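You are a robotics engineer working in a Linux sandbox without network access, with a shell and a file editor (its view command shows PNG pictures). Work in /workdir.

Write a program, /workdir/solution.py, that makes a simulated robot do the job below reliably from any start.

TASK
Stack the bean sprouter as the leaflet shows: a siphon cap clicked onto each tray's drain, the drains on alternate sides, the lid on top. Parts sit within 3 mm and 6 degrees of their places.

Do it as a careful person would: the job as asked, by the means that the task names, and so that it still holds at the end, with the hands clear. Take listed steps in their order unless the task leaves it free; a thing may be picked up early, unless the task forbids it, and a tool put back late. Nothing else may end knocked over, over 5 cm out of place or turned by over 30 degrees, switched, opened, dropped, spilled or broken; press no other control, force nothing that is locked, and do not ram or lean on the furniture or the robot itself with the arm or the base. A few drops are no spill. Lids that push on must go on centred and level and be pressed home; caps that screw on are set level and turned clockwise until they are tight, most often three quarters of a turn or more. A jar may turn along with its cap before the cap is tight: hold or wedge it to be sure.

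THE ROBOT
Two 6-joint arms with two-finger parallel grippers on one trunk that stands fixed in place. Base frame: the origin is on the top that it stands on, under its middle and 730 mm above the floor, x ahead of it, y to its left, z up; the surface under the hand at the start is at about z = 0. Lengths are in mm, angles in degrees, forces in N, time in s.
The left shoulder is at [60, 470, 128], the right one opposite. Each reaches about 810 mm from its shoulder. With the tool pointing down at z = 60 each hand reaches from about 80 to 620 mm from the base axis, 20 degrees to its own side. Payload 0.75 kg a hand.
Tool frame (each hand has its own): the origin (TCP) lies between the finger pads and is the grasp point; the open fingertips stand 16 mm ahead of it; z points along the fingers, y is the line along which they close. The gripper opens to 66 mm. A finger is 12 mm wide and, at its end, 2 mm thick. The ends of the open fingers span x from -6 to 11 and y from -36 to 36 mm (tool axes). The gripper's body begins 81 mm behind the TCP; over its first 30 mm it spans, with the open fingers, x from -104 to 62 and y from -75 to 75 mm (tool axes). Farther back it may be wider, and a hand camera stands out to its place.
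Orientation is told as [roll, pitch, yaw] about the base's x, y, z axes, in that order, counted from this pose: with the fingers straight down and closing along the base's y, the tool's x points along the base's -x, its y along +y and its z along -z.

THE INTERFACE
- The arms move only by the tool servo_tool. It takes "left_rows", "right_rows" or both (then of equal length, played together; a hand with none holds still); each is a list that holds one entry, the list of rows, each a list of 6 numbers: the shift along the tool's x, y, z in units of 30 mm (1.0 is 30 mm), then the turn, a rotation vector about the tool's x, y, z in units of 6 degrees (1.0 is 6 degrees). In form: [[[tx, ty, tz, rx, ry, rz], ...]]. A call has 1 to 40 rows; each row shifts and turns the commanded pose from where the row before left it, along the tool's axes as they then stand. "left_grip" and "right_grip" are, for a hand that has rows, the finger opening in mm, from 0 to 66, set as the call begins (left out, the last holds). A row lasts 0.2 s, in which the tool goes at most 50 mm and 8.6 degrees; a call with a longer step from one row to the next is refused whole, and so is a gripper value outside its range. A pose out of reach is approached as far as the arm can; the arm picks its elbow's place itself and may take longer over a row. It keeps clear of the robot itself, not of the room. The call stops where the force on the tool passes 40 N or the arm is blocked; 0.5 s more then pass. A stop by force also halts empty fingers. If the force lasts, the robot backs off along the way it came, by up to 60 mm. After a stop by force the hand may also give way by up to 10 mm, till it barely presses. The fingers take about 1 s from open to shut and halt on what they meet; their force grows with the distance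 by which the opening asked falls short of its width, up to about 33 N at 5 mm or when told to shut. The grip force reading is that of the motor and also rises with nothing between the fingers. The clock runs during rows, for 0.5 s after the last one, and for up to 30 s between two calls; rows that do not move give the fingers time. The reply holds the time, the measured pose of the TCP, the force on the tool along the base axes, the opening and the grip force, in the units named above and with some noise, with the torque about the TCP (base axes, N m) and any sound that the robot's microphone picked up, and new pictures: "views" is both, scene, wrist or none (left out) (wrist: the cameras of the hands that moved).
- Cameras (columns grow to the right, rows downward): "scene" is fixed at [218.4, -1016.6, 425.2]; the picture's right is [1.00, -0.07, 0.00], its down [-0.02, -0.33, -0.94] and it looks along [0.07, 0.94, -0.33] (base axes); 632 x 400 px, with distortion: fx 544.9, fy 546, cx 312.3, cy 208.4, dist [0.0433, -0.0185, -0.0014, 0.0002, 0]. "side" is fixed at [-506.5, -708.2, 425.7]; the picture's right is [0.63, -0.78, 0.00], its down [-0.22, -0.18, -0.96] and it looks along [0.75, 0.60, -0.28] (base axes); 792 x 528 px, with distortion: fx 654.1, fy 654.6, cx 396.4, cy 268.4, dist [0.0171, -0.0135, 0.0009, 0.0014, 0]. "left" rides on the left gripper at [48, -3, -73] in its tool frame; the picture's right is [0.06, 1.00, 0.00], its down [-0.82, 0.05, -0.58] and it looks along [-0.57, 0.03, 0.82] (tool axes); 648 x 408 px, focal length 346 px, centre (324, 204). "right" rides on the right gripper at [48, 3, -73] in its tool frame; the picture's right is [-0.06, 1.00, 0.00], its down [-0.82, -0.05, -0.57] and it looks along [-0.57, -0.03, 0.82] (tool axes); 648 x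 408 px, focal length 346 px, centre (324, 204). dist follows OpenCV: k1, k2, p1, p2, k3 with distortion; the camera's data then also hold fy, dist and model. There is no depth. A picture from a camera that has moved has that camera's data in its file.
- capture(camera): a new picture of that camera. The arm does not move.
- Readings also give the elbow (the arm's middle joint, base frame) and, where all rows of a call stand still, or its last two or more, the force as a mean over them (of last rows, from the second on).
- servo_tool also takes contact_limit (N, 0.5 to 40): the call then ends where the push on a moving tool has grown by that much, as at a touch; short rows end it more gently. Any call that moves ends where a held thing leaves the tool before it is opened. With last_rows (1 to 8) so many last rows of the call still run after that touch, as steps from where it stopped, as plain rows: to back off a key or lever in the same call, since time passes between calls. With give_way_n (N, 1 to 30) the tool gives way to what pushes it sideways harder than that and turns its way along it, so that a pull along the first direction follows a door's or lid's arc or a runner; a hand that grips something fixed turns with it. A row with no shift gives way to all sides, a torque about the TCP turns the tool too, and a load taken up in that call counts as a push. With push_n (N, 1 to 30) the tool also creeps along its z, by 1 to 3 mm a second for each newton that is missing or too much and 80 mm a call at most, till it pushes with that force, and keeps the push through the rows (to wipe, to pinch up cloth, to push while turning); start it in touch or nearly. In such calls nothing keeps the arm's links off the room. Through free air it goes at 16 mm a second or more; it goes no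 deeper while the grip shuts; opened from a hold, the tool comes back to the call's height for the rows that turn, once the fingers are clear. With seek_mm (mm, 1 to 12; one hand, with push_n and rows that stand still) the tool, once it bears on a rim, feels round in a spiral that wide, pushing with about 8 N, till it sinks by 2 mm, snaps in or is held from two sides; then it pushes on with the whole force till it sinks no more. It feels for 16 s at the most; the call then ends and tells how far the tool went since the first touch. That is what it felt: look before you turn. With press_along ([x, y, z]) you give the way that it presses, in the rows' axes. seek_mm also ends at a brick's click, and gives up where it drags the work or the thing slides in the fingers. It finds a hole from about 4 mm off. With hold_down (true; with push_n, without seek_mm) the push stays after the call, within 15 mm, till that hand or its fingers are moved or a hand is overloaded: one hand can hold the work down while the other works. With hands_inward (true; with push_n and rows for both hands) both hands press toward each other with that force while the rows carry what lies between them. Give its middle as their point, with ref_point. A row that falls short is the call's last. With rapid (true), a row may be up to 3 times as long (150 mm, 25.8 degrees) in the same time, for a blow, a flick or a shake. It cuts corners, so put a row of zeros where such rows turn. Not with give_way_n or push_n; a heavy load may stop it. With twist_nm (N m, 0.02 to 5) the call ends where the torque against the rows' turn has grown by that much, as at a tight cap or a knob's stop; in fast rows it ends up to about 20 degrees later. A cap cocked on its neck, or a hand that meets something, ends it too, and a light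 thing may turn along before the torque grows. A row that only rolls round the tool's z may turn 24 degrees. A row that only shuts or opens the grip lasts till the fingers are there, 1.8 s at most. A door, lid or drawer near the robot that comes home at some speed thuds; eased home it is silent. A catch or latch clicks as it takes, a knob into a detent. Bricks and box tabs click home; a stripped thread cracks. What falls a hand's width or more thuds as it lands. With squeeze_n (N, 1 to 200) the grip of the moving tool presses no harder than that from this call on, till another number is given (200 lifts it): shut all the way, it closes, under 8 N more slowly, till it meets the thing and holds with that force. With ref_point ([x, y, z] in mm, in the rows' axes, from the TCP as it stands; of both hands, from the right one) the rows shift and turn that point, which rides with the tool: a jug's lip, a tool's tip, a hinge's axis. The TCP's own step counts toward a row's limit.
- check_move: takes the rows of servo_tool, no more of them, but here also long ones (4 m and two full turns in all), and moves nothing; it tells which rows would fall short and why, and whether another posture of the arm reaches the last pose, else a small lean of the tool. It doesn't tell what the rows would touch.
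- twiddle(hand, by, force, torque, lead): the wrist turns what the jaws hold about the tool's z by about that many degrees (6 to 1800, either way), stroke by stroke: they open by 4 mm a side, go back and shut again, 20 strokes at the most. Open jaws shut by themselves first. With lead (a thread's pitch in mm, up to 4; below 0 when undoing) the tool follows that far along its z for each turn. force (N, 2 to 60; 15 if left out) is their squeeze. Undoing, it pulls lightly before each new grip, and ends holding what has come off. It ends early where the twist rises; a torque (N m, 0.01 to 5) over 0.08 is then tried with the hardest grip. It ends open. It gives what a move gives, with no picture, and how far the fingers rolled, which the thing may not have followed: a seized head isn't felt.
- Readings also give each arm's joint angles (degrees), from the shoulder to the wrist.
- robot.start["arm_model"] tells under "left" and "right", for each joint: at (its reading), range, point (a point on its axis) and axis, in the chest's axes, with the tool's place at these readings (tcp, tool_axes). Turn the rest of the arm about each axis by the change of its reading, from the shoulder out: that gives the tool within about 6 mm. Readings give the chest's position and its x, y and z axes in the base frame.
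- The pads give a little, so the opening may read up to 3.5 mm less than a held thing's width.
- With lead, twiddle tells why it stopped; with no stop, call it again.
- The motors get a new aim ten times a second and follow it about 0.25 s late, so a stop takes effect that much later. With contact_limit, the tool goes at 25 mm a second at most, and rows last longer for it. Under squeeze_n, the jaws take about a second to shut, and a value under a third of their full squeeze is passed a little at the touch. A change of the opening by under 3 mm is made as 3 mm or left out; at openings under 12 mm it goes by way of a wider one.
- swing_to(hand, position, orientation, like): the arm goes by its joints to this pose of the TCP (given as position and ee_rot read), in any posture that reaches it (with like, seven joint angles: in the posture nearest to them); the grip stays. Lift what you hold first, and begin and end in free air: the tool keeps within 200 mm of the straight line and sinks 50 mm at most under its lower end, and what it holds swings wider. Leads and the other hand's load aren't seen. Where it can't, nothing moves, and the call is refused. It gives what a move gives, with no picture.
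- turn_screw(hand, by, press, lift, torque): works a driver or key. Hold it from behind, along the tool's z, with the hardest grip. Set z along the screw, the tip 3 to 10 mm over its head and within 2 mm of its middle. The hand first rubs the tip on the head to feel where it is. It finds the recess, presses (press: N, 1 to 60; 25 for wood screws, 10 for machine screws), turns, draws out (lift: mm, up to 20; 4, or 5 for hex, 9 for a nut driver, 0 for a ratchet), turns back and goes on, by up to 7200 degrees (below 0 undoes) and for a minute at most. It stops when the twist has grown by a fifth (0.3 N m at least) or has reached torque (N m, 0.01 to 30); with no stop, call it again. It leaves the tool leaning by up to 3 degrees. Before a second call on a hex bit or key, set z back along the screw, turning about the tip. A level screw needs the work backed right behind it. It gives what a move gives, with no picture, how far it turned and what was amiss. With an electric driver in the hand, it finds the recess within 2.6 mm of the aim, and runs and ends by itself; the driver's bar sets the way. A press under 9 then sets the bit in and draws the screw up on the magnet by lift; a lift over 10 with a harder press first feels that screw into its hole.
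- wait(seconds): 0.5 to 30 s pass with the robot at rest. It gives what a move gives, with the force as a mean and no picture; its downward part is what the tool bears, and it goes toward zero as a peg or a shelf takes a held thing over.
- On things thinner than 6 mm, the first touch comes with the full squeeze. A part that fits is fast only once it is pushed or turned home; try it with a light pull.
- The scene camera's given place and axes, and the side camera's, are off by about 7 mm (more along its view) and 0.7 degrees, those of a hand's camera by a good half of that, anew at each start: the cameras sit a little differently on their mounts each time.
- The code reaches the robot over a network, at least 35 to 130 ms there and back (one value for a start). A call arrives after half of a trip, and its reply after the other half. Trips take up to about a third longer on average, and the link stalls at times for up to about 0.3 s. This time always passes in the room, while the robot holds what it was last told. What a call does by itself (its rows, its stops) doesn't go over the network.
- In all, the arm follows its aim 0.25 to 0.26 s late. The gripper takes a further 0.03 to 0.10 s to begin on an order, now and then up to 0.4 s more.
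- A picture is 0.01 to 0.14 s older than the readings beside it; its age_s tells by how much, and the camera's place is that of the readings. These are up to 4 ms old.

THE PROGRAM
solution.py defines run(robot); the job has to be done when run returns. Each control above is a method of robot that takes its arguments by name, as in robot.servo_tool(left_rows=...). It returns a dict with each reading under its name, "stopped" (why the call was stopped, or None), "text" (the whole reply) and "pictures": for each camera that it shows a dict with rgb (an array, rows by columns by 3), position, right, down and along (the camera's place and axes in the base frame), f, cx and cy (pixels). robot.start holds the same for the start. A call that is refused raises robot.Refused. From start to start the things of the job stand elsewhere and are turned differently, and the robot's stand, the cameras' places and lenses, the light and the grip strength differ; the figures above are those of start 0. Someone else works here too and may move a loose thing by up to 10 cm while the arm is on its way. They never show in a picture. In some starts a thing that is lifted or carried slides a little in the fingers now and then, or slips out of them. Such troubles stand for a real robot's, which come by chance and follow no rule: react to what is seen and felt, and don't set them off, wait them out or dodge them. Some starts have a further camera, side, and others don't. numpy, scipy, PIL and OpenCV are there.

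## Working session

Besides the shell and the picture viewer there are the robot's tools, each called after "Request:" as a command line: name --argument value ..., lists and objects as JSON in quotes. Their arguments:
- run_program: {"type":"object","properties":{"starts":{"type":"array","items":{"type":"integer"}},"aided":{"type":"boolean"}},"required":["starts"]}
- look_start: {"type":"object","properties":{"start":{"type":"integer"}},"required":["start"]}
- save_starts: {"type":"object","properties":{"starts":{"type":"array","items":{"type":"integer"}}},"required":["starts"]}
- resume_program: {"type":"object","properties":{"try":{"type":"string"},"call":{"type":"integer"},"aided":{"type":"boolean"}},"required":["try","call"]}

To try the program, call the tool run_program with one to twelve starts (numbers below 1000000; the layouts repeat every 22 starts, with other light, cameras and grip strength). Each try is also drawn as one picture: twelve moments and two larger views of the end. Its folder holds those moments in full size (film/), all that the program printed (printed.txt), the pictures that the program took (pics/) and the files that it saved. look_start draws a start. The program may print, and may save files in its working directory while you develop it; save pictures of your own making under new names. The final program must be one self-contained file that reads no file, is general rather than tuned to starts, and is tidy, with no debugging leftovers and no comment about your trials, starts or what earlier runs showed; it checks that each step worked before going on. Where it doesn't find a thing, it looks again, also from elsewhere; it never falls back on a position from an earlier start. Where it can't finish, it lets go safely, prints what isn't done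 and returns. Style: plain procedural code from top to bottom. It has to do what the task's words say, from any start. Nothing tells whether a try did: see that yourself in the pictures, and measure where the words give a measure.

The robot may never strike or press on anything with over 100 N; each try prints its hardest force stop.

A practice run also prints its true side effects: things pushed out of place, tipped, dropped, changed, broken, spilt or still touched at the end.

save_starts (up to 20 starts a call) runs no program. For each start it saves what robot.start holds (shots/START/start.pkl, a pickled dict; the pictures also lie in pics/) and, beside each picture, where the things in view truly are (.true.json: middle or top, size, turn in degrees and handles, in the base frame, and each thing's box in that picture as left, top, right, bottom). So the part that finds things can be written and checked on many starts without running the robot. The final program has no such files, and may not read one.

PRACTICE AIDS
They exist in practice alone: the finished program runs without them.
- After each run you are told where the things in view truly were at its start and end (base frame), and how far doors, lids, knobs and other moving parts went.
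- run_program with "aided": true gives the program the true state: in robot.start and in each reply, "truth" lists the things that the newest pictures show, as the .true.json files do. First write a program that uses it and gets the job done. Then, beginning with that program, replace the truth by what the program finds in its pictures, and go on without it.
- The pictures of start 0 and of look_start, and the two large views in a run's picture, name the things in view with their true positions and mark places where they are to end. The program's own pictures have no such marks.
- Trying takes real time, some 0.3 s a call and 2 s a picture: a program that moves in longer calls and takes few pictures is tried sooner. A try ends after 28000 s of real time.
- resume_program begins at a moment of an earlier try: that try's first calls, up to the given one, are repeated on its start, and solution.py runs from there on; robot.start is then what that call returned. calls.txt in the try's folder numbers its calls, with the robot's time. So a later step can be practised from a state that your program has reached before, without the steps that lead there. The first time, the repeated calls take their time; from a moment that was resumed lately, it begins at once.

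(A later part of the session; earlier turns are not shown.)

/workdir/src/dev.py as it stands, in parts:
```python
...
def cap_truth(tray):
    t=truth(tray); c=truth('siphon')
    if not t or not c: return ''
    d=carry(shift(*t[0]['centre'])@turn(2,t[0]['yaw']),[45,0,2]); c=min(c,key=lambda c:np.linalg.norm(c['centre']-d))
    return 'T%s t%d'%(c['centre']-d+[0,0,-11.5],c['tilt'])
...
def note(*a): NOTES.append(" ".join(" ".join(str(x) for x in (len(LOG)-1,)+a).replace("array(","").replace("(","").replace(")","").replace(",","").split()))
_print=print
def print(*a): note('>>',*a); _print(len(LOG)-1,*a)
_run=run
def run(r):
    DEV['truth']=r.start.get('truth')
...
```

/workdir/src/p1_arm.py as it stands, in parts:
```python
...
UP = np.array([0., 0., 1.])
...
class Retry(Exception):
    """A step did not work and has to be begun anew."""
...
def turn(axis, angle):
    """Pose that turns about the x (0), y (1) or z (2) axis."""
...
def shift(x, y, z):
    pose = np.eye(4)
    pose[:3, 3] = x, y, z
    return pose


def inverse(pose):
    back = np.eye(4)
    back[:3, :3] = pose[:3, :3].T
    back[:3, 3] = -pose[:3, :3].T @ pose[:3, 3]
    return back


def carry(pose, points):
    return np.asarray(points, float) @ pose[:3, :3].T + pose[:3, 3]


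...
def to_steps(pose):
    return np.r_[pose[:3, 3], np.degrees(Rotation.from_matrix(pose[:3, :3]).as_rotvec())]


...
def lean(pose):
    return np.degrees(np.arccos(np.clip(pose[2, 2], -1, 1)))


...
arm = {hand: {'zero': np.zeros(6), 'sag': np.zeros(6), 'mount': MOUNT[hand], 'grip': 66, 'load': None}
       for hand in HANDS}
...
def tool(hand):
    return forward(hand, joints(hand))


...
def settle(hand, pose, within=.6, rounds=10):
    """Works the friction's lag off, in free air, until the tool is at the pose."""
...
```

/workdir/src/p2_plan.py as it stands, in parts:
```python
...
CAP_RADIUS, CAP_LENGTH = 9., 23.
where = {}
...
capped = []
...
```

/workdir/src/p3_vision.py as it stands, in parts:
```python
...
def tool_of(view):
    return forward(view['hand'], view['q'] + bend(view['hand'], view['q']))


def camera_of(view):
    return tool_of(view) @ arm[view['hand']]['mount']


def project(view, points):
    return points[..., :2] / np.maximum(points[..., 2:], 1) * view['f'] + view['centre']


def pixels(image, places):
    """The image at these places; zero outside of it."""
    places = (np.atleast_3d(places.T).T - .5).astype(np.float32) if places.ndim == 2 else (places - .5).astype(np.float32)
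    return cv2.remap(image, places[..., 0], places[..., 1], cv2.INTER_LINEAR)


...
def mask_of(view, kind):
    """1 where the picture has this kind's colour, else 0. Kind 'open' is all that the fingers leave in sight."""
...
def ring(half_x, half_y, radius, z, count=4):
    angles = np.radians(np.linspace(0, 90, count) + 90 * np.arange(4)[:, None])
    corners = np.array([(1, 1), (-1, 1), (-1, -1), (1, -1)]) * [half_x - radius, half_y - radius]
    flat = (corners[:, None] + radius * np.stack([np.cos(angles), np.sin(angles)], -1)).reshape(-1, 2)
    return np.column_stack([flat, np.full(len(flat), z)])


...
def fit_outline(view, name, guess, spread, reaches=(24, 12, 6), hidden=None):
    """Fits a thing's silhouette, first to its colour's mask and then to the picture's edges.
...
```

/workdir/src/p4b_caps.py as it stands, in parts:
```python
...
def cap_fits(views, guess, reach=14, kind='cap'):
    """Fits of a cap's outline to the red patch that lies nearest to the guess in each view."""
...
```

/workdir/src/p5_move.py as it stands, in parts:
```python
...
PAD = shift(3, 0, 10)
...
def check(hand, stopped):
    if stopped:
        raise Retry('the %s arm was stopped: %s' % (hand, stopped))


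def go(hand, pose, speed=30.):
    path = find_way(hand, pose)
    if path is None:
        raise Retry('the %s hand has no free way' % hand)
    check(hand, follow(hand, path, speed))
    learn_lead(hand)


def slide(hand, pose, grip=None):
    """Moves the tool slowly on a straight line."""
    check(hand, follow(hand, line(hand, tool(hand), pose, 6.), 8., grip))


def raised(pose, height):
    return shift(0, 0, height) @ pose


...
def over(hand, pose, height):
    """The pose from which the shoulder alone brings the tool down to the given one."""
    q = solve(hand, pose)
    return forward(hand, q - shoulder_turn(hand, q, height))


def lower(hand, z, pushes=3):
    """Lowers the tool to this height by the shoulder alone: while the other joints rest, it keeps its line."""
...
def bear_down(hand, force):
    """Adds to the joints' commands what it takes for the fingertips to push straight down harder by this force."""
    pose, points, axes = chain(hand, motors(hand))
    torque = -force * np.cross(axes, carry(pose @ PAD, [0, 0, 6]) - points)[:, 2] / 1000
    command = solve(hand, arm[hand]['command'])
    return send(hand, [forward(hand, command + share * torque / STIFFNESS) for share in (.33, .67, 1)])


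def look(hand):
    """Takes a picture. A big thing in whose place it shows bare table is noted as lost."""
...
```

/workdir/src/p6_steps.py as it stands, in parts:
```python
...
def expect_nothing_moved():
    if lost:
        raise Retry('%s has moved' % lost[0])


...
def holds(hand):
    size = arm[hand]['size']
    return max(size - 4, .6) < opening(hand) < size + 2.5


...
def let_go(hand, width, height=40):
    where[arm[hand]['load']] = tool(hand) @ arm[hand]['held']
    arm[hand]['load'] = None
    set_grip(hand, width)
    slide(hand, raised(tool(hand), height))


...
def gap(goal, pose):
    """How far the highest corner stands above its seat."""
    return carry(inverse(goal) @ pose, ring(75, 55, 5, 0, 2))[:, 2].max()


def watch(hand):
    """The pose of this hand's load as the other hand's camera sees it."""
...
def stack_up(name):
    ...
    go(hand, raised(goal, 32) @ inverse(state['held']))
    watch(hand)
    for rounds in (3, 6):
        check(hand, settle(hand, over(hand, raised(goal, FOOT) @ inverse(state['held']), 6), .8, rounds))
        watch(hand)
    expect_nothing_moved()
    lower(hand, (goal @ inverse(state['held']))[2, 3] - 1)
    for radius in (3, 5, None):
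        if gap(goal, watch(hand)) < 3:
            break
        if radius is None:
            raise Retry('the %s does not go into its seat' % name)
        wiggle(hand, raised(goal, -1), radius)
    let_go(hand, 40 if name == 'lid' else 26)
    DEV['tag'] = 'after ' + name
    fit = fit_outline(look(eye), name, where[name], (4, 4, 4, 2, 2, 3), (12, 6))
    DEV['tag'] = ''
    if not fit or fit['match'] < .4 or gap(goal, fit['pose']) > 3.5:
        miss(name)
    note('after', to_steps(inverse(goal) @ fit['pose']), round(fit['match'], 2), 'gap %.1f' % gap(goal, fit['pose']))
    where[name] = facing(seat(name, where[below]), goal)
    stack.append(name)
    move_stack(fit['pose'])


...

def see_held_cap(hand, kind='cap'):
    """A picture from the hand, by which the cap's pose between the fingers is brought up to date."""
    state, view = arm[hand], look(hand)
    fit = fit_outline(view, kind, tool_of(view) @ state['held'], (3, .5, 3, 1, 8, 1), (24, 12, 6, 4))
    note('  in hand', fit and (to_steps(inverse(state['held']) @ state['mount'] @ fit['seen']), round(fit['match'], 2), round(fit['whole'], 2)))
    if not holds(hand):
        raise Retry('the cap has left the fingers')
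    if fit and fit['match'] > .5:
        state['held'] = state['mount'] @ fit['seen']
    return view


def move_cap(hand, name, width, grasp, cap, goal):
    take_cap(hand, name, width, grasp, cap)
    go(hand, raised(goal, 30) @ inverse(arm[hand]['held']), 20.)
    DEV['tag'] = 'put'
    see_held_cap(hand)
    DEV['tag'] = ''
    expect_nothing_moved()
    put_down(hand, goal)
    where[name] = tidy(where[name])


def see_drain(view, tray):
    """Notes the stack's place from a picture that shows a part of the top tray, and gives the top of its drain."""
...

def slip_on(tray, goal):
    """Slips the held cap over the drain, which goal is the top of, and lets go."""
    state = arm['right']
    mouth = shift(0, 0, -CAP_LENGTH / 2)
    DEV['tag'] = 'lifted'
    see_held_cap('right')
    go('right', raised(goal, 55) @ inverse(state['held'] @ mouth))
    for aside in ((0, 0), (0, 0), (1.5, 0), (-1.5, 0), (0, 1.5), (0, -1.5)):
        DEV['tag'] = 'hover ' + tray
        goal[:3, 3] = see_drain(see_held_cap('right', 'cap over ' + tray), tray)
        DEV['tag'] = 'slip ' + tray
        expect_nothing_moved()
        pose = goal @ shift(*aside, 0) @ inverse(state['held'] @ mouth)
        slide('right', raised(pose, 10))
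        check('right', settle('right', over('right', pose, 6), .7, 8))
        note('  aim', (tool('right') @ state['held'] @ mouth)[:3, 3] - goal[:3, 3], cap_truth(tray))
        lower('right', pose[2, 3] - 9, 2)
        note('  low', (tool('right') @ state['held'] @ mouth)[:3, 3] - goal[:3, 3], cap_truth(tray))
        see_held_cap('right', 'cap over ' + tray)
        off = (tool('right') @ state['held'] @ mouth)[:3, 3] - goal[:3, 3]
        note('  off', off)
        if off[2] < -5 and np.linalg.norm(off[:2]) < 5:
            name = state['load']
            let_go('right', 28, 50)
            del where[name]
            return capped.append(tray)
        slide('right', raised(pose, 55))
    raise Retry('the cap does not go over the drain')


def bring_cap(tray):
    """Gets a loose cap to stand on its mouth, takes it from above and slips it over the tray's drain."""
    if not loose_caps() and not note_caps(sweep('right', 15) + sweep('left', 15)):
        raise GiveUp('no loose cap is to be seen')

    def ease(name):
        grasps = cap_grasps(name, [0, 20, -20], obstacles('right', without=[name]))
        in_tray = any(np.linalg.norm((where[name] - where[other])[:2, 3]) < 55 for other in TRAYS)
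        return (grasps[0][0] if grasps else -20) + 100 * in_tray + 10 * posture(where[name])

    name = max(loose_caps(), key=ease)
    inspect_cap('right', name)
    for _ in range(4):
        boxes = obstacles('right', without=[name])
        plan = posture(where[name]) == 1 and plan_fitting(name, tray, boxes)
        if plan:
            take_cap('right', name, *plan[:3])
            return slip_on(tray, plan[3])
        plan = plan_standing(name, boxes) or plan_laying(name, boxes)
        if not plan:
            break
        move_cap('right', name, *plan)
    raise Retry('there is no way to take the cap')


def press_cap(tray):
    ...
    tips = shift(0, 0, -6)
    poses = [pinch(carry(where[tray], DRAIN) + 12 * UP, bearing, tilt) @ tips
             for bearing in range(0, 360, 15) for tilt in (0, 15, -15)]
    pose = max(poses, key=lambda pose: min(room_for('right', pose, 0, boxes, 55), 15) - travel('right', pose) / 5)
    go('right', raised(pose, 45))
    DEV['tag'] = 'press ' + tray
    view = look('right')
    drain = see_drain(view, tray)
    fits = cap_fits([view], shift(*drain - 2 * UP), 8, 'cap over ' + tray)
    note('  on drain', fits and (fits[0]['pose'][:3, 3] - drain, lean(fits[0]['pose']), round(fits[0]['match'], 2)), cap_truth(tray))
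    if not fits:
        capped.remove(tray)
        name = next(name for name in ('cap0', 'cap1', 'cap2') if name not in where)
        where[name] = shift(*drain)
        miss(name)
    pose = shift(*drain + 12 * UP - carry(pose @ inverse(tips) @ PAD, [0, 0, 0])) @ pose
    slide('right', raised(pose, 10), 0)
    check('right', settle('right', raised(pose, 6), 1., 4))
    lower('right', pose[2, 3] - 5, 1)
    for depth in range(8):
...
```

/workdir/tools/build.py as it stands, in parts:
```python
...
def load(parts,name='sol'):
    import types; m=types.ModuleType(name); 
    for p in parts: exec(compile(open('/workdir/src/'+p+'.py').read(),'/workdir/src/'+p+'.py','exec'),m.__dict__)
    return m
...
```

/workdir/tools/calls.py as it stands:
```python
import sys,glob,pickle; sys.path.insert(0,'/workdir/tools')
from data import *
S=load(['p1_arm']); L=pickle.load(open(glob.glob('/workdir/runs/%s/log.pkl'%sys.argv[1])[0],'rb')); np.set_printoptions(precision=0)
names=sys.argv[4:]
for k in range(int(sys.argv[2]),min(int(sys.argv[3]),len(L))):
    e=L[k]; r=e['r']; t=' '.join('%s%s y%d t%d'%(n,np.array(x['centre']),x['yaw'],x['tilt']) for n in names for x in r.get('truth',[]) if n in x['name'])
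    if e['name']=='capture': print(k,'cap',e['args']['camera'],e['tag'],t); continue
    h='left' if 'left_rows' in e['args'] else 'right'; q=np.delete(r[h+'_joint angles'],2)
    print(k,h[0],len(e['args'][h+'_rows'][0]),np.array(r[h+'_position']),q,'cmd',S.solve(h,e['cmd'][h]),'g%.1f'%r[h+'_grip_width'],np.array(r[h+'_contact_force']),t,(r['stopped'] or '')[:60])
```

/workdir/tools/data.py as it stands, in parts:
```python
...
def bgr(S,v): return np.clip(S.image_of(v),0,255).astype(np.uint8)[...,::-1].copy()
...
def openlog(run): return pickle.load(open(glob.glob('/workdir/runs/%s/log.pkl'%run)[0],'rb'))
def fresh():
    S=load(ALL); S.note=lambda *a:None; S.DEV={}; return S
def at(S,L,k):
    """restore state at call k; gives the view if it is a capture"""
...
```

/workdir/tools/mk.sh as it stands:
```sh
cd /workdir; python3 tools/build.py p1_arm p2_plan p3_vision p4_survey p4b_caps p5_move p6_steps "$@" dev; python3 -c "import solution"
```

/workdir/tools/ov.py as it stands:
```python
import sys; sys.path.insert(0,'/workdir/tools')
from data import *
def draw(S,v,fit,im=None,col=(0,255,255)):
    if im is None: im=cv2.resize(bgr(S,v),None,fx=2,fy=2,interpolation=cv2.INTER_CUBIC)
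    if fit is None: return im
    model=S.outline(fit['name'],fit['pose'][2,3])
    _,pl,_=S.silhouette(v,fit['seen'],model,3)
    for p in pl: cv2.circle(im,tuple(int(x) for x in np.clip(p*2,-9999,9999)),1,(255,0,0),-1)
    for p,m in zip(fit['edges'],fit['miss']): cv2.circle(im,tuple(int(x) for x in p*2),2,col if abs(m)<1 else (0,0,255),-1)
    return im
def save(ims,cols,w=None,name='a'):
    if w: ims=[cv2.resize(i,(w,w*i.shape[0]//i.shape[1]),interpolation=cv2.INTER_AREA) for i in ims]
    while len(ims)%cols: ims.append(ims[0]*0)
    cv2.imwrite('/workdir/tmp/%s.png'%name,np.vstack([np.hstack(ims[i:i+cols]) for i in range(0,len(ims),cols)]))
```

View /workdir/tmp/a.png

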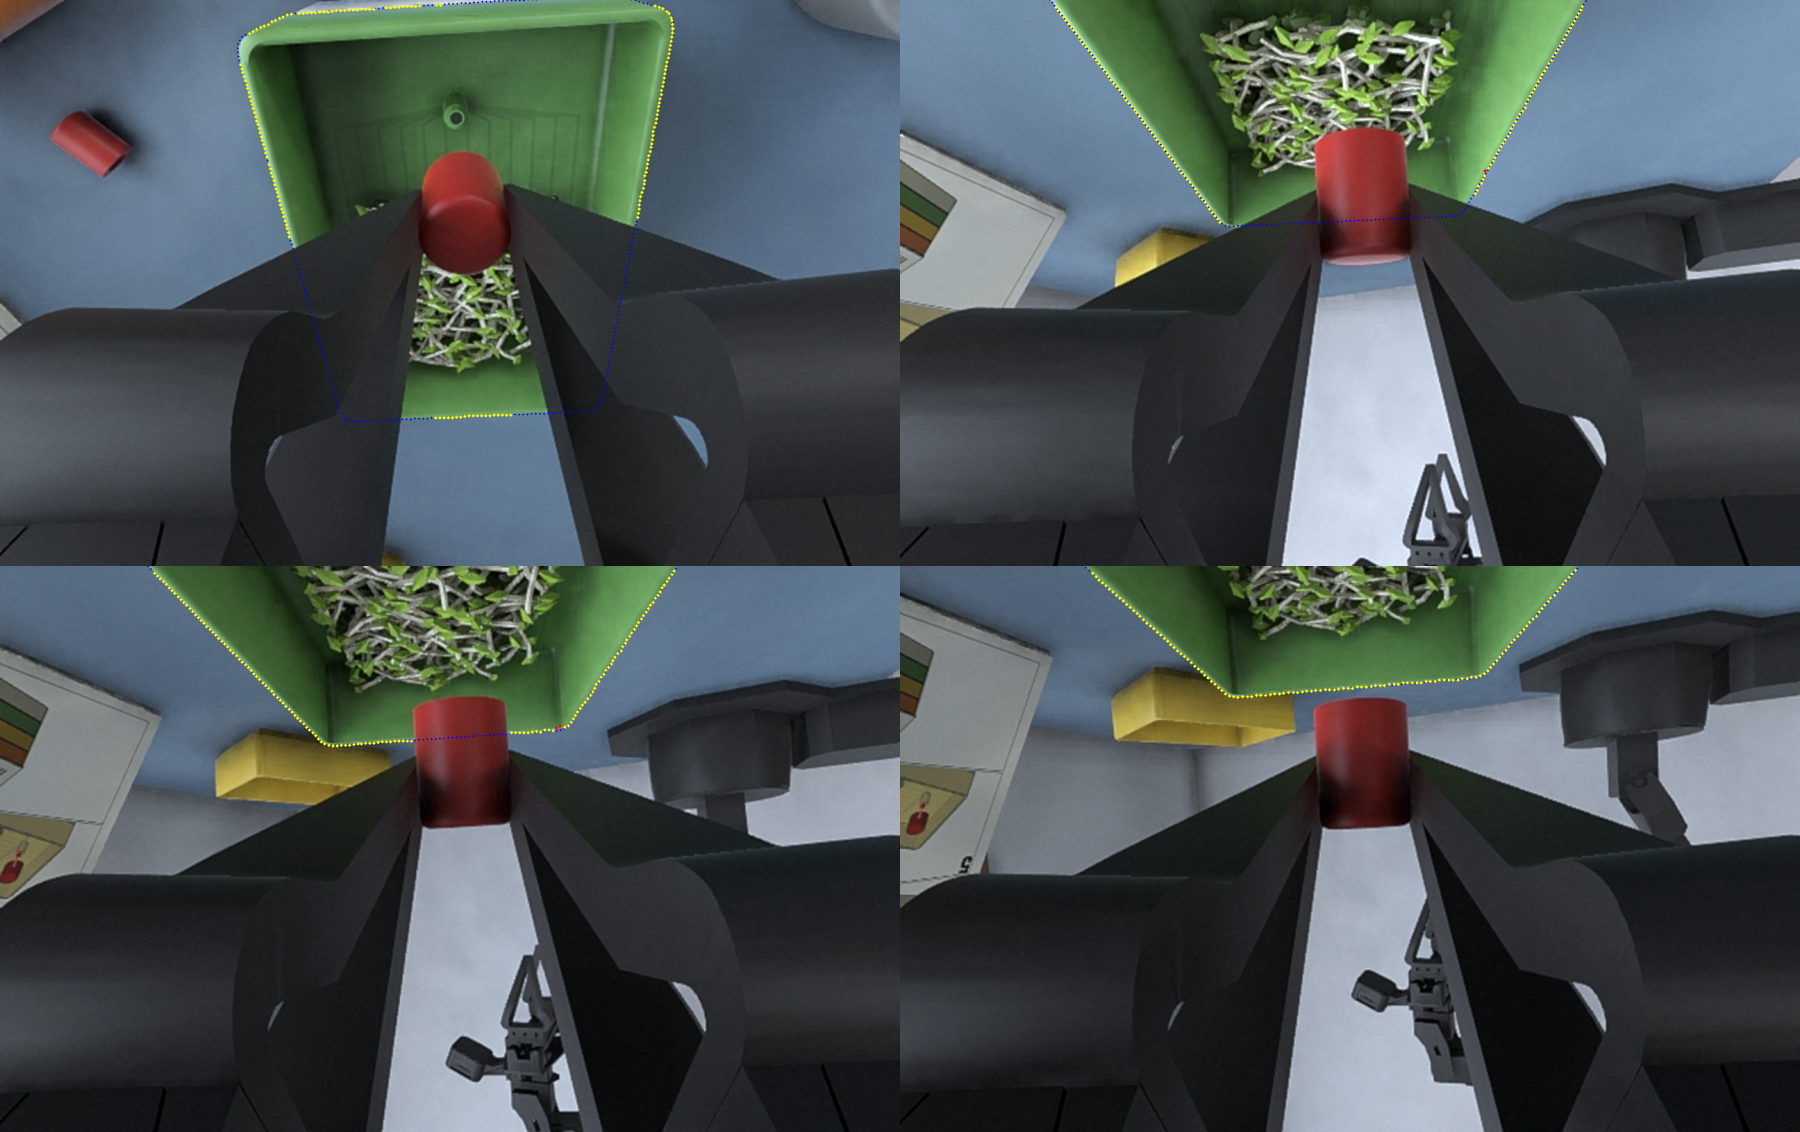

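```bash
cd /workdir; python3 - <<'E'
import sys; sys.path.insert(0,'tools')
from ov import *
S=fresh(); ims=[]
for run in ('019_start11','019_start3','019_start4','019_start7'):
    L=openlog(run)
    ks=[k for k,e in enumerate(L) if e['name']=='capture' and e['tag'].startswith('press')]
    print(run,[(k,L[k]['tag']) for k in ks])
    for k in ks[:6]:
        v=at(S,L,k); tray=L[k]['tag'].split()[1]
        p=S.project(v,S.carry(S.inverse(S.camera_of(v))@S.where[tray],S.DRAIN)).astype(int)
        im=bgr(S,v); im=cv2.copyMakeBorder(im,80,80,80,80,0)[p[1]:p[1]+160,p[0]:p[0]+160]
        ims.append(cv2.resize(im,(320,320),interpolation=cv2.INTER_CUBIC))
save(ims,5)
E
```

```text
019_start11 [(164, 'press green'), (175, 'press green'), (280, 'press yellow'), (293, 'press yellow'), (428, 'press orange'), (432, 'press orange'), (434, 'press orange'), (436, 'press orange'), (439, 'press orange'), (441, 'press orange'), (443, 'press orange'), (445, 'press orange'), (447, 'press orange'), (449, 'press orange'), (451, 'press orange'), (453, 'press orange'), (455, 'press orange'), (457, 'press orange'), (459, 'press orange'), (462, 'press orange'), (464, 'press orange'), (466, 'press orange'), (468, 'press orange'), (470, 'press orange'), (472, 'press orange'), (474, 'press orange'), (476, 'press orange'), (478, 'press orange'), (480, 'press orange'), (482, 'press orange'), (485, 'press orange'), (487, 'press orange'), (489, 'press orange'), (491, 'press orange'), (493, 'press orange'), (495, 'press orange'), (497, 'press orange'), (499, 'press orange'), (501, 'press orange'), (503, 'press orange'), (506, 'press orange'), (508, 'press orange'), (510, 'press orange'), (512, 'press orange'), (514, 'press orange'), (516, 'press orange'), (518, 'press orange'), (520, 'press orange'),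 (522, 'press orange'), (524, 'press orange')]
019_start3 []
019_start4 [(200, 'press green'), (210, 'press green'), (356, 'press yellow'), (373, 'press yellow'), (377, 'press yellow'), (392, 'press yellow')]
019_start7 []
```

View /workdir/tmp/a.png

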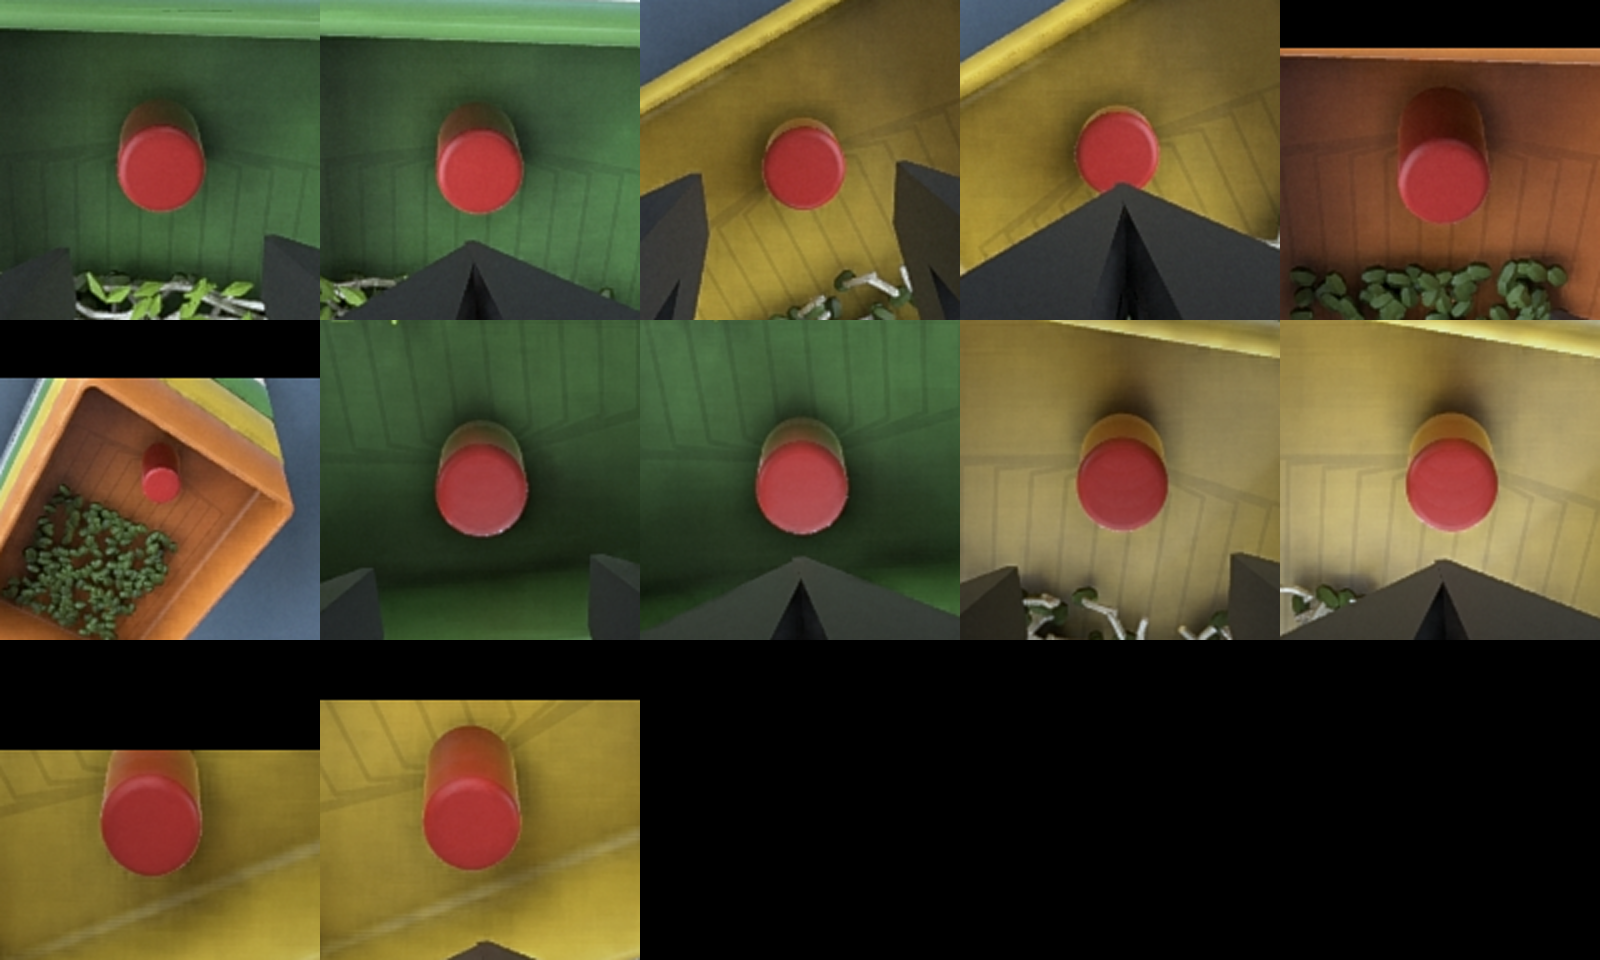

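```bash
cd /workdir; python3 - <<'E'
import re
p='src/p6_steps.py'; s=open(p).read()
a=s.index('def see_held_cap'); b=s.index('def move_cap')
s=s[:a]+'''def see_held_cap(hand, kind='cap'):
    """A picture from the hand, by which the cap's pose between the fingers is brought up to date."""
    state, view = arm[hand], look(hand)
    if not holds(hand):
        raise Retry('the cap has left the fingers')
    guesses = [tool_of(view) @ PAD @ turn(1, pivot) @ inverse(PAD) @ state['held'] for pivot in (0, 20, -20, 40, -40)]
    fits = [fit_outline(view, kind, guess, (3, .5, 3, 1, 8, 1), (24, 12, 6, 4)) for guess in guesses]
    fit = max(fits, key=lambda fit: fit['match'] + .1 * (fit is fits[0]) if fit else 0)
    note('  in hand', fit and (to_steps(inverse(state['held']) @ state['mount'] @ fit['seen']), round(fit['match'], 2), round(fit['whole'], 2)))
    if fit and fit['match'] > .5:
        state['held'] = state['mount'] @ fit['seen']
    return view


'''+s[b:]
a=s.index('def slip_on'); b=s.index('def bring_cap')
s=s[:a]+'''def slip_on(tray, goal):
    """Slips the held cap over the drain, which goal is the top of, and lets go."""
    state = arm['right']
    mouth, as_taken = shift(0, 0, -CAP_LENGTH / 2), state['held']

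    def off():
        return (tool('right') @ state['held'] @ mouth)[:3, 3] - goal[:3, 3]

    DEV['tag'] = 'lifted'
    see_held_cap('right')
    go('right', raised(goal, 55) @ inverse(state['held'] @ mouth))
    for aside in ((0, 0), (0, 0), (2, 0), (-2, 0), (0, 2), (0, -2)):
        DEV['tag'] = 'hover ' + tray
        goal[:3, 3] = see_drain(see_held_cap('right', 'cap over ' + tray), tray)
        DEV['tag'] = 'slip ' + tray
        expect_nothing_moved()
        if lean(inverse(as_taken) @ state['held']) > 20:
            raise Retry('the cap has turned in the fingers')
        pose = goal @ shift(*aside, 0) @ inverse(state['held'] @ mouth)
        slide('right', raised(pose, 10))
        check('right', settle('right', over('right', pose, 6), .7, 8))
        note('  aim', off(), cap_truth(tray))
        lower('right', pose[2, 3] - 6, 1)
        for push in range(2):
            if off()[2] > -6:
                check('right', bear_down('right', 4))
        note('  low', off(), cap_truth(tray))
        see_held_cap('right', 'cap over ' + tray)
        note('  off', off(), lean(tool('right') @ state['held']))
        if off()[2] < -5 and np.linalg.norm(off()[:2]) < 5:
            name = state['load']
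            let_go('right', 28, 50)
            del where[name]
            return capped.append(tray)
        slide('right', raised(pose, 55))
    raise Retry('the cap does not go over the drain')


'''+s[b:]
s=s.replace('''    fits = cap_fits([view], shift(*drain - 2 * UP), 8, 'cap over ' + tray)
    note('  on drain', fits and (fits[0]['pose'][:3, 3] - drain, lean(fits[0]['pose']), round(fits[0]['match'], 2)), cap_truth(tray))
    if not fits:
''','''    top = drain + np.vstack([ring(r, r, r, 8) for r in (2, 4, 6)])
    red = pixels(mask_of(view, 'cap'), project(view, carry(inverse(camera_of(view)), top))).mean()
    note('  on drain', red, cap_truth(tray))
    if red < .7:
''')
s=s.replace("if gap(goal, watch(hand)) < 3:","if gap(goal, watch(hand)) < 4.3:").replace("gap(goal, fit['pose']) > 3.5","gap(goal, fit['pose']) > 4.3")
open(p,'w').write(s)
E
sh tools/mk.sh; cat tools/build.py
```

```text
import sys
def build(parts,out='/workdir/solution.py'):
    s=''.join(open('/workdir/src/'+p+'.py').read() for p in parts); open(out,'w').write(s); return s
def load(parts,name='sol'):
    import types; m=types.ModuleType(name); 
    for p in parts: exec(compile(open('/workdir/src/'+p+'.py').read(),'/workdir/src/'+p+'.py','exec'),m.__dict__)
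    return m
if __name__=='__main__': build(sys.argv[1:])
```

Request:
run_program --starts '[0,1,2,5,6,7]' --aided true

```text
start 0: the program ran to its end; ended at 1578 s after 877 calls; force stops 0; side effects: sp siphon2 is still touched; picture: runs/021_start0/film.png
truly, at the start (base frame, mm): sprouter drip dish middle [234.0, 12.0, 23.0], turned -96.0 degrees; green sprouting tray middle [270.0, 222.0, 23.0], turned 108.0 degrees; yellow sprouting tray middle [278.0, 425.0, 23.0], turned 146.0 degrees; orange sprouting tray middle [323.0, -176.0, 23.0], turned 4.0 degrees; vented sprouter lid middle [461.0, -394.0, 15.0], turned -126.0 degrees; siphon cap middle [161.0, -363.0, 9.0], turned 109.0 degrees; siphon cap middle [156.0, -197.0, 9.0], turned -35.0 degrees; siphon cap middle [143.0, -295.0, 9.0], turned 27.0 degrees; peg rack middle [278.0, -278.0, 9.0], turned -90.0 degrees; leaflet middle [525.0, -16.0, 133.0], turned -92.0 degrees
truly, at the end (base frame, mm): sprouter drip dish middle [233.0, 9.0, 23.0], turned -94.0 degrees; green sprouting tray middle [232.0, 8.0, 62.0], turned 86.0 degrees; yellow sprouting tray middle [232.0, 7.0, 102.0], turned -94.0 degrees; orange sprouting tray middle [233.0, 8.0, 142.0], turned 85.0 degrees; vented sprouter lid middle [461.0, -394.0, 15.0], turned -126.0 degrees; siphon cap middle [236.0, 53.0, 60.0], turned 69.0 degrees; siphon cap middle [238.0, 58.0, 199.0], turned 63.0 degrees; leaflet middle [525.0, -16.0, 133.0], turned -92.0 degrees; peg rack middle [278.0, -278.0, 9.0], turned -90.0 degrees
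233 Trying again: cap1 is not where it was.
268 Trying again: cap2 is not where it was.
489 Trying again: the cap does not go over the drain.
528 Trying again: the cap has turned in the fingers.
578 Trying again: the right arm was stopped: a pose was out of reach.
605 Trying again: the cap has turned in the fingers.
664 Trying again: the cap has turned in the fingers.
688 Trying again: the right hand has no free way.
800 Trying again: the cap does not go over the drain.
877 Trying again: the right arm was stopped: a pose was out of reach.
877 Giving up: it went wrong 8 times. Not done: click a cap into the orange tray; put the lid on; clear the hands.

start 1: the program ran to its end; ended at 613 s after 287 calls; force stops 0; side effects: none; picture: runs/021_start1/film.png
truly, at the start (base frame, mm): sprouter drip dish middle [221.0, 3.0, 23.0], turned 165.0 degrees; green sprouting tray middle [277.0, 182.0, 23.0], turned -30.0 degrees; yellow sprouting tray middle [364.0, 403.0, 23.0], turned -31.0 degrees; orange sprouting tray middle [153.0, -151.0, 23.0], turned 179.0 degrees; vented sprouter lid middle [361.0, -450.0, 15.0], turned -161.0 degrees; siphon cap middle [299.0, -280.0, 14.0], turned 22.0 degrees; siphon cap middle [367.0, -52.0, 9.0], turned 53.0 degrees; siphon cap middle [167.0, -356.0, 9.0], turned -7.0 degrees; peg rack middle [219.0, -291.0, 9.0], turned -83.0 degrees; leaflet middle [539.0, -33.0, 133.0], turned -101.0 degrees
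truly, at the end (base frame, mm): sprouter drip dish middle [221.0, 2.0, 23.0], turned 165.0 degrees; green sprouting tray middle [222.0, 1.0, 62.0], turned -15.0 degrees; yellow sprouting tray middle [223.0, 0.0, 102.0], turned 165.0 degrees; orange sprouting tray middle [153.0, -151.0, 23.0], turned 179.0 degrees; vented sprouter lid middle [361.0, -450.0, 15.0], turned -161.0 degrees; siphon cap middle [299.0, -280.0, 14.0], turned 22.0 degrees; siphon cap middle [266.0, -11.0, 60.0], turned -72.0 degrees; siphon cap middle [179.0, 12.0, 100.0], turned -74.0 degrees; peg rack middle [219.0, -291.0, 9.0], turned -83.0 degrees; red plug middle [245.0, -670.0, 8.0], turned -90.0 degrees; red plug middle [245.0, -750.0, 8.0], turned -90.0 degrees; red lead middle [124.0, -710.0, 3.0]; leaflet middle [539.0, -33.0, 133.0], turned -101.0 degrees
266 Trying again: no grasp takes the orange to its seat.
269 Trying again: no grasp takes the orange to its seat.
272 Trying again: no grasp takes the orange to its seat.
275 Trying again: no grasp takes the orange to its seat.
278 Trying again: no grasp takes the orange to its seat.
281 Trying again: no grasp takes the orange to its seat.
284 Trying again: no grasp takes the orange to its seat.
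287 Trying again: no grasp takes the orange to its seat.
287 Giving up: it went wrong 8 times. Not done: stack the orange tray; click a cap into the orange tray; put the lid on; clear the hands.

start 2: the program ran to its end; ended at 228 s after 75 calls; force stops 0; side effects: none; picture: runs/021_start2/film.png
truly, at the start (base frame, mm): sprouter drip dish middle [245.0, -49.0, 23.0], turned -138.0 degrees; green sprouting tray middle [179.0, 131.0, 23.0], turned 1.0 degrees; yellow sprouting tray middle [420.0, 281.0, 23.0], turned 45.0 degrees; orange sprouting tray middle [298.0, -230.0, 23.0], turned 178.0 degrees; vented sprouter lid middle [337.0, -488.0, 15.0], turned 143.0 degrees; siphon cap middle [202.0, -416.0, 9.0], turned -39.0 degrees; siphon cap middle [190.0, -315.0, 9.0], turned 170.0 degrees; siphon cap middle [237.0, -374.0, 9.0], turned 178.0 degrees; leaflet middle [540.0, -81.0, 133.0], turned -86.0 degrees; peg rack middle [278.0, -328.0, 9.0], turned -90.0 degrees; red plug middle [245.0, -720.0, 8.0], turned -90.0 degrees
truly, at the end (base frame, mm): sprouter drip dish middle [245.0, -49.0, 23.0], turned -138.0 degrees; green sprouting tray middle [157.0, 175.0, 23.0], turned -1.0 degrees; yellow sprouting tray middle [420.0, 281.0, 23.0], turned 45.0 degrees; orange sprouting tray middle [298.0, -230.0, 23.0], turned 178.0 degrees; vented sprouter lid middle [337.0, -488.0, 15.0], turned 143.0 degrees; siphon cap middle [202.0, -416.0, 9.0], turned -39.0 degrees; siphon cap middle [190.0, -315.0, 9.0], turned 170.0 degrees; siphon cap middle [237.0, -374.0, 9.0], turned 178.0 degrees; peg rack middle [278.0, -328.0, 9.0], turned -90.0 degrees; red plug middle [245.0, -720.0, 8.0], turned -90.0 degrees; red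 lead middle [124.0, -760.0, 3.0]
52 Trying again: green is not where it was.
63 Trying again: the left arm was stopped: stopped in row 15 (left hand): the arm was blocked (upper arm on something outside); the commanded pose is now the measured one.
65 Trying again: the left arm was stopped: stopped in row 16 (left hand): the arm was blocked (upper arm on something outside); the commanded pose is now the measured one.
67 Trying again: the left arm was stopped: stopped in row 16 (left hand): the arm was blocked (upper arm on something outside); the commanded pose is now the measured one.
69 Trying again: the left arm was stopped: stopped in row 16 (left hand): the arm was blocked (upper arm on something outside); the commanded pose is now the measured one.
71 Trying again: the left arm was stopped: stopped in row 16 (left hand): the arm was blocked (upper arm on something outside); the commanded pose is now the measured one.
73 Trying again: the left arm was stopped: stopped in row 16 (left hand): the arm was blocked (upper arm on something outside); the commanded pose is now the measured one.
75 Trying again: the left arm was stopped: stopped in row 16 (left hand): the arm was blocked (upper arm on something outside); the commanded pose is now the measured one.
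75 Giving up: it went wrong 8 times. Not done: stack the green tray; click a cap into the green tray; stack the yellow tray; click a cap into the yellow tray; stack the orange tray; click a cap into the orange tray; put the lid on; clear the hands.

start 5: the program ran to its end; ended at 180 s after 63 calls; force stops 0; side effects: none; picture: runs/021_start5/film.png
truly, at the start (base frame, mm): sprouter drip dish middle [230.0, -21.0, 23.0], turned -95.0 degrees; green sprouting tray middle [211.0, 204.0, 23.0], turned 178.0 degrees; yellow sprouting tray middle [293.0, 388.0, 23.0], turned 157.0 degrees; orange sprouting tray middle [175.0, -225.0, 23.0], turned 174.0 degrees; vented sprouter lid middle [269.0, -434.0, 15.0], turned -174.0 degrees; siphon cap middle [400.0, -344.0, 9.0], turned -38.0 degrees; siphon cap middle [247.0, -526.0, 9.0], turned 110.0 degrees; siphon cap middle [178.0, -336.0, 9.0], turned -23.0 degrees; peg rack middle [314.0, -334.0, 9.0], turned -90.0 degrees; red plug middle [245.0, -720.0, 8.0], turned -90.0 degrees
truly, at the end (base frame, mm): sprouter drip dish middle [230.0, -21.0, 23.0], turned -95.0 degrees; green sprouting tray middle [211.0, 204.0, 23.0], turned 178.0 degrees; yellow sprouting tray middle [293.0, 388.0, 23.0], turned 157.0 degrees; orange sprouting tray middle [175.0, -225.0, 23.0], turned 174.0 degrees; vented sprouter lid middle [269.0, -434.0, 15.0], turned -174.0 degrees; siphon cap middle [400.0, -344.0, 9.0], turned -38.0 degrees; siphon cap middle [247.0, -526.0, 9.0], turned 110.0 degrees; siphon cap middle [178.0, -336.0, 9.0], turned -23.0 degrees; peg rack middle [314.0, -334.0, 9.0], turned -90.0 degrees; red plug middle [245.0, -720.0, 8.0], turned -90.0 degrees; red lead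 middle [124.0, -760.0, 3.0]; red plug middle [245.0, -800.0, 8.0], turned -90.0 degrees
49 Trying again: the left arm was stopped: stopped in row 15 (left hand): the arm was blocked (upper arm on something outside); the commanded pose is now the measured one.
51 Trying again: the left arm was stopped: stopped in row 15 (left hand): the arm was blocked (upper arm on something outside); the commanded pose is now the measured one.
53 Trying again: the left arm was stopped: stopped in row 15 (left hand): the arm was blocked (upper arm on something outside); the commanded pose is now the measured one.
55 Trying again: the left arm was stopped: stopped in row 15 (left hand): the arm was blocked (upper arm on something outside); the commanded pose is now the measured one.
57 Trying again: the left arm was stopped: stopped in row 15 (left hand): the arm was blocked (upper arm on something outside); the commanded pose is now the measured one.
59 Trying again: the left arm was stopped: stopped in row 15 (left hand): the arm was blocked (upper arm on something outside); the commanded pose is now the measured one.
61 Trying again: the left arm was stopped: stopped in row 14 (left hand): the arm was blocked (upper arm on something outside); the commanded pose is now the measured one.
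63 Trying again: the left arm was stopped: stopped in row 15 (left hand): the arm was blocked (upper arm on something outside); the commanded pose is now the measured one.
63 Giving up: it went wrong 8 times. Not done: stack the green tray; click a cap into the green tray; stack the yellow tray; click a cap into the yellow tray; stack the orange tray; click a cap into the orange tray; put the lid on; clear the hands.

start 6: the program ran to its end; ended at 691 s after 310 calls; force stops 0; side effects: none; picture: runs/021_start6/film.png
truly, at the start (base frame, mm): sprouter drip dish middle [200.0, -8.0, 23.0], turned -12.0 degrees; green sprouting tray middle [288.0, 158.0, 23.0], turned 170.0 degrees; yellow sprouting tray middle [236.0, 321.0, 23.0], turned 4.0 degrees; orange sprouting tray middle [224.0, -182.0, 23.0], turned 0.0 degrees; vented sprouter lid middle [277.0, -458.0, 15.0], turned -32.0 degrees; siphon cap middle [331.0, -43.0, 9.0], turned -82.0 degrees; siphon cap middle [137.0, -306.0, 9.0], turned -30.0 degrees; siphon cap middle [382.0, -243.0, 9.0], turned 15.0 degrees; leaflet middle [536.0, -6.0, 133.0], turned -84.0 degrees; peg rack middle [278.0, -278.0, 9.0], turned -90.0 degrees
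truly, at the end (base frame, mm): sprouter drip dish middle [200.0, -8.0, 23.0], turned -12.0 degrees; green sprouting tray middle [201.0, -8.0, 62.0], turned 168.0 degrees; yellow sprouting tray middle [201.0, -9.0, 102.0], turned -11.0 degrees; orange sprouting tray middle [224.0, -182.0, 23.0], turned 0.0 degrees; vented sprouter lid middle [277.0, -458.0, 15.0], turned -32.0 degrees; siphon cap middle [331.0, -43.0, 9.0], turned -82.0 degrees; siphon cap middle [137.0, -306.0, 9.0], turned -30.0 degrees; siphon cap middle [157.0, 1.0, 60.0], turned -126.0 degrees; peg rack middle [278.0, -278.0, 9.0], turned -90.0 degrees; red plug middle [245.0, -670.0, 8.0], turned -90.0 degrees; red lead middle [124.0, -710.0, 3.0]; red plug middle [245.0, -750.0, 8.0], turned -90.0 degrees
62 Trying again: the right arm was stopped: stopped in row 24 (left hand): the held thing left the tool; the commanded pose is now the measured one.
230 Trying again: the right arm was stopped: a pose was out of reach.
240 Trying again: the right arm was stopped: a pose was out of reach.
252 Trying again: the right arm was stopped: a pose was out of reach.
262 Trying again: the right arm was stopped: a pose was out of reach.
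274 Trying again: the right arm was stopped: a pose was out of reach.
286 Trying again: the right arm was stopped: a pose was out of reach.
298 Trying again: the right arm was stopped: a pose was out of reach.
310 Trying again: the right arm was stopped: a pose was out of reach.
310 Giving up: it went wrong 8 times. Not done: click a cap into the yellow tray; stack the orange tray; click a cap into the orange tray; put the lid on; clear the hands.

start 7: the program ran to its end; ended at 560 s after 315 calls; force stops 6, the hardest at 42 N; side effects: sp green is still touched; sp siphon0 is still touched; picture: runs/021_start7/film.png
truly, at the start (base frame, mm): sprouter drip dish middle [293.0, -3.0, 23.0], turned -92.0 degrees; green sprouting tray middle [225.0, 171.0, 23.0], turned 0.0 degrees; yellow sprouting tray middle [240.0, 325.0, 23.0], turned -180.0 degrees; orange sprouting tray middle [281.0, -165.0, 23.0], turned 1.0 degrees; vented sprouter lid middle [429.0, -440.0, 15.0], turned -173.0 degrees; siphon cap middle [141.0, -92.0, 9.0], turned 49.0 degrees; siphon cap middle [164.0, -7.0, 9.0], turned -59.0 degrees; siphon cap middle [366.0, -309.0, 9.0], turned 171.0 degrees; peg rack middle [278.0, -278.0, 9.0], turned -90.0 degrees; leaflet middle [506.0, 38.0, 133.0], turned -81.0 degrees
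truly, at the end (base frame, mm): sprouter drip dish middle [291.0, -5.0, 23.0], turned -91.0 degrees; green sprouting tray middle [145.0, -49.0, 28.0], turned -172.0 degrees; yellow sprouting tray middle [240.0, 325.0, 23.0], turned -180.0 degrees; orange sprouting tray middle [283.0, -167.0, 23.0], turned 2.0 degrees; vented sprouter lid middle [429.0, -440.0, 15.0], turned -173.0 degrees; siphon cap middle [141.0, -79.0, 43.0], turned -150.0 degrees; siphon cap middle [160.0, 18.0, 9.0], turned 5.0 degrees; siphon cap middle [366.0, -309.0, 9.0], turned 171.0 degrees; peg rack middle [278.0, -278.0, 9.0], turned -90.0 degrees; leaflet middle [506.0, 38.0, 133.0], turned -81.0 degrees
209 Trying again: the cap does not go over the drain.
285 Trying again: green is not where it was.
290 Trying again: the right arm was stopped: stopped in row 2 (right hand): the force on the tool passed its limit at 41 N (the readings are from after the stop); the commanded pose is now the measured one.
295 Trying again: the right arm was stopped: stopped in row 2 (right hand): the force on the tool passed its limit at 40 N (the readings are from after the stop); the commanded pose is now the measured one.
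300 Trying again: the right arm was stopped: stopped in row 2 (right hand): the force on the tool passed its limit at 42 N (the readings are from after the stop); the commanded pose is now the measured one.
305 Trying again: the right arm was stopped: stopped in row 2 (right hand): the force on the tool passed its limit at 40 N (the readings are from after the stop); the commanded pose is now the measured one.
310 Trying again: the right arm was stopped: stopped in row 2 (right hand): the force on the tool passed its limit at 40 N (the readings are from after the stop); the commanded pose is now the measured one.
315 Trying again: the right arm was stopped: stopped in row 2 (right hand): the force on the tool passed its limit at 41 N (the readings are from after the stop); the commanded pose is now the measured one.
315 Giving up: it went wrong 8 times. Not done: click a cap into the green tray; stack the yellow tray; click a cap into the yellow tray; stack the orange tray; click a cap into the orange tray; put the lid on; clear the hands.
```

```bash
cd /workdir; python3 tools/calls.py 021_start5 47 54; python3 tools/calls.py 021_start2 60 66; python3 - <<'E'
import sys; sys.path.insert(0,'tools')
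from ov import *
for run,ks in (('021_start5',(49,51,61)),('021_start2',(63,65))):
    L=openlog(run)
    for k in ks: print(run,k,L[k]['r']['left_elbow'],L[k]['r']['left_joint angles'])
# range of elbows reached in all runs without block
import glob
E=[]
for f in glob.glob('runs/0[12]*/log.pkl'):
    for e in pickle.load(open(f,'rb')):
        r=e['r']
        if 'left_elbow' in r and 'left_rows' in e['args']: E.append(list(r['left_elbow'])+[('upper arm' in (r.get('stopped') or '')),int(f.split('start')[1].split('/')[0])])
E=np.array(E); print(E[E[:,3]==0][np.argsort(-E[E[:,3]==0][:,1])][:12]); print(np.unique(E[E[:,3]==1].round(-1),axis=0))
E
```

```text
47 cap right  
48 r 31 [ 270. -470.  250.] [ -0. -28. 112.   0.  96.  -0.] cmd [ -0. -28. 113.   0.  96.   0.] g65.9 [10.  0.  5.]  
49 l 17 [242. 319. 200.] [ 36. -25. 120.   5.  82. -37.] cmd [-44. -24. 122.  -6.  80.  44.] g65.9 [ 0. -0. -4.]  stopped in row 15 (left hand): the arm was blocked (upper ar
50 l 15 [263. 475. 246.] [ -0. -27. 113.  -1.  98.   3.] cmd [ -0. -28. 112.   2.  98.  -4.] g65.9 [  1.  -1. -10.]  
51 l 17 [242. 319. 202.] [ 35. -26. 120.   5.  82. -37.] cmd [-44. -25. 122.  -6.  79.  44.] g65.9 [ 5. -0. -1.]  stopped in row 15 (left hand): the arm was blocked (upper ar
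52 l 15 [260. 478. 249.] [ -1. -28. 113.  -2.  98.   4.] cmd [ -0. -28. 112.   2.  98.  -4.] g65.9 [ 0. -1. -9.]  
53 l 17 [241. 319. 202.] [ 36. -25. 120.   5.  82. -36.] cmd [-45. -24. 122.  -6.  79.  45.] g65.9 [-0.  1. -5.]  stopped in row 15 (left hand): the arm was blocked (upper ar
60 cap left  
61 l 40 [280. 464. 248.] [  1. -27. 112.   1.  94.  -1.] cmd [ -1. -29. 113.   0.  93.  -3.] g65.9 [ 9. -2.  7.]  
62 l 3 [277. 468. 247.] [ -0. -28. 113.   1.  93.   2.] cmd [ -1. -29. 113.   0.  93.  -3.] g65.9 [ 9. -2.  5.]  
63 l 21 [235. 306. 211.] [ 39. -27. 120.   5.  81. -33.] cmd [-57. -26. 122.  -7.  76.  48.] g65.9 [ 1. -1. -0.]  stopped in row 15 (left hand): the arm was blocked (upper ar
64 l 15 [275. 470. 246.] [ -0. -28. 113.   0.  94.   2.] cmd [ -0. -29. 113.   0.  94.  -3.] g65.9 [ 2. -1. -7.]  
65 l 21 [233. 301. 209.] [ 40. -26. 119.   5.  81. -34.] cmd [-57. -25. 122.  -7.  76.  48.] g65.9 [-1. -0. -1.]  stopped in row 16 (left hand): the arm was blocked (upper ar
021_start5 49 [-1.0, 514.1, 424.9] [35.6, -25.4, 0.0, 120.3, 4.7, 81.9, -37.3]
021_start5 51 [-1.1, 513.9, 425.0] [35.4, -25.5, 0.0, 120.0, 5.1, 82.0, -37.3]
021_start5 61 [-4.0, 513.9, 424.0] [34.2, -26.0, 0.0, 120.0, 4.6, 82.7, -35.4]
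021_start2 63 [-4.1, 521.9, 423.0] [38.8, -26.8, 0.0, 119.5, 5.1, 81.2, -33.0]
021_start2 65 [-1.0, 521.1, 423.0] [40.2, -26.3, 0.0, 119.4, 5.2, 80.8, -33.6]
[[  -9.   532.2  420.     0.     3. ]
 [  -9.9  531.9  419.     0.     3. ]
 [ -13.   527.9  419.1    0.     4. ]
 [ -10.9  525.9  420.     0.     4. ]
 [  -9.   523.9  421.1    0.     4. ]
 [-115.9  520.1  372.9    0.    11. ]
 [ -10.2  518.   422.1    0.     6. ]
 [  27.   514.9  428.9    0.    11. ]
 [  24.1  512.   429.2    0.     2. ]
 [  18.9  511.1  428.     0.    11. ]
 [ -95.   511.   388.     0.     3. ]
 [   3.   510.1  426.1    0.     0. ]]
[[ -0. 510. 420.   0.   0.]
 [  0. 510. 430.   0.   0.]
 [ -0. 520. 420.   0.   0.]]
```

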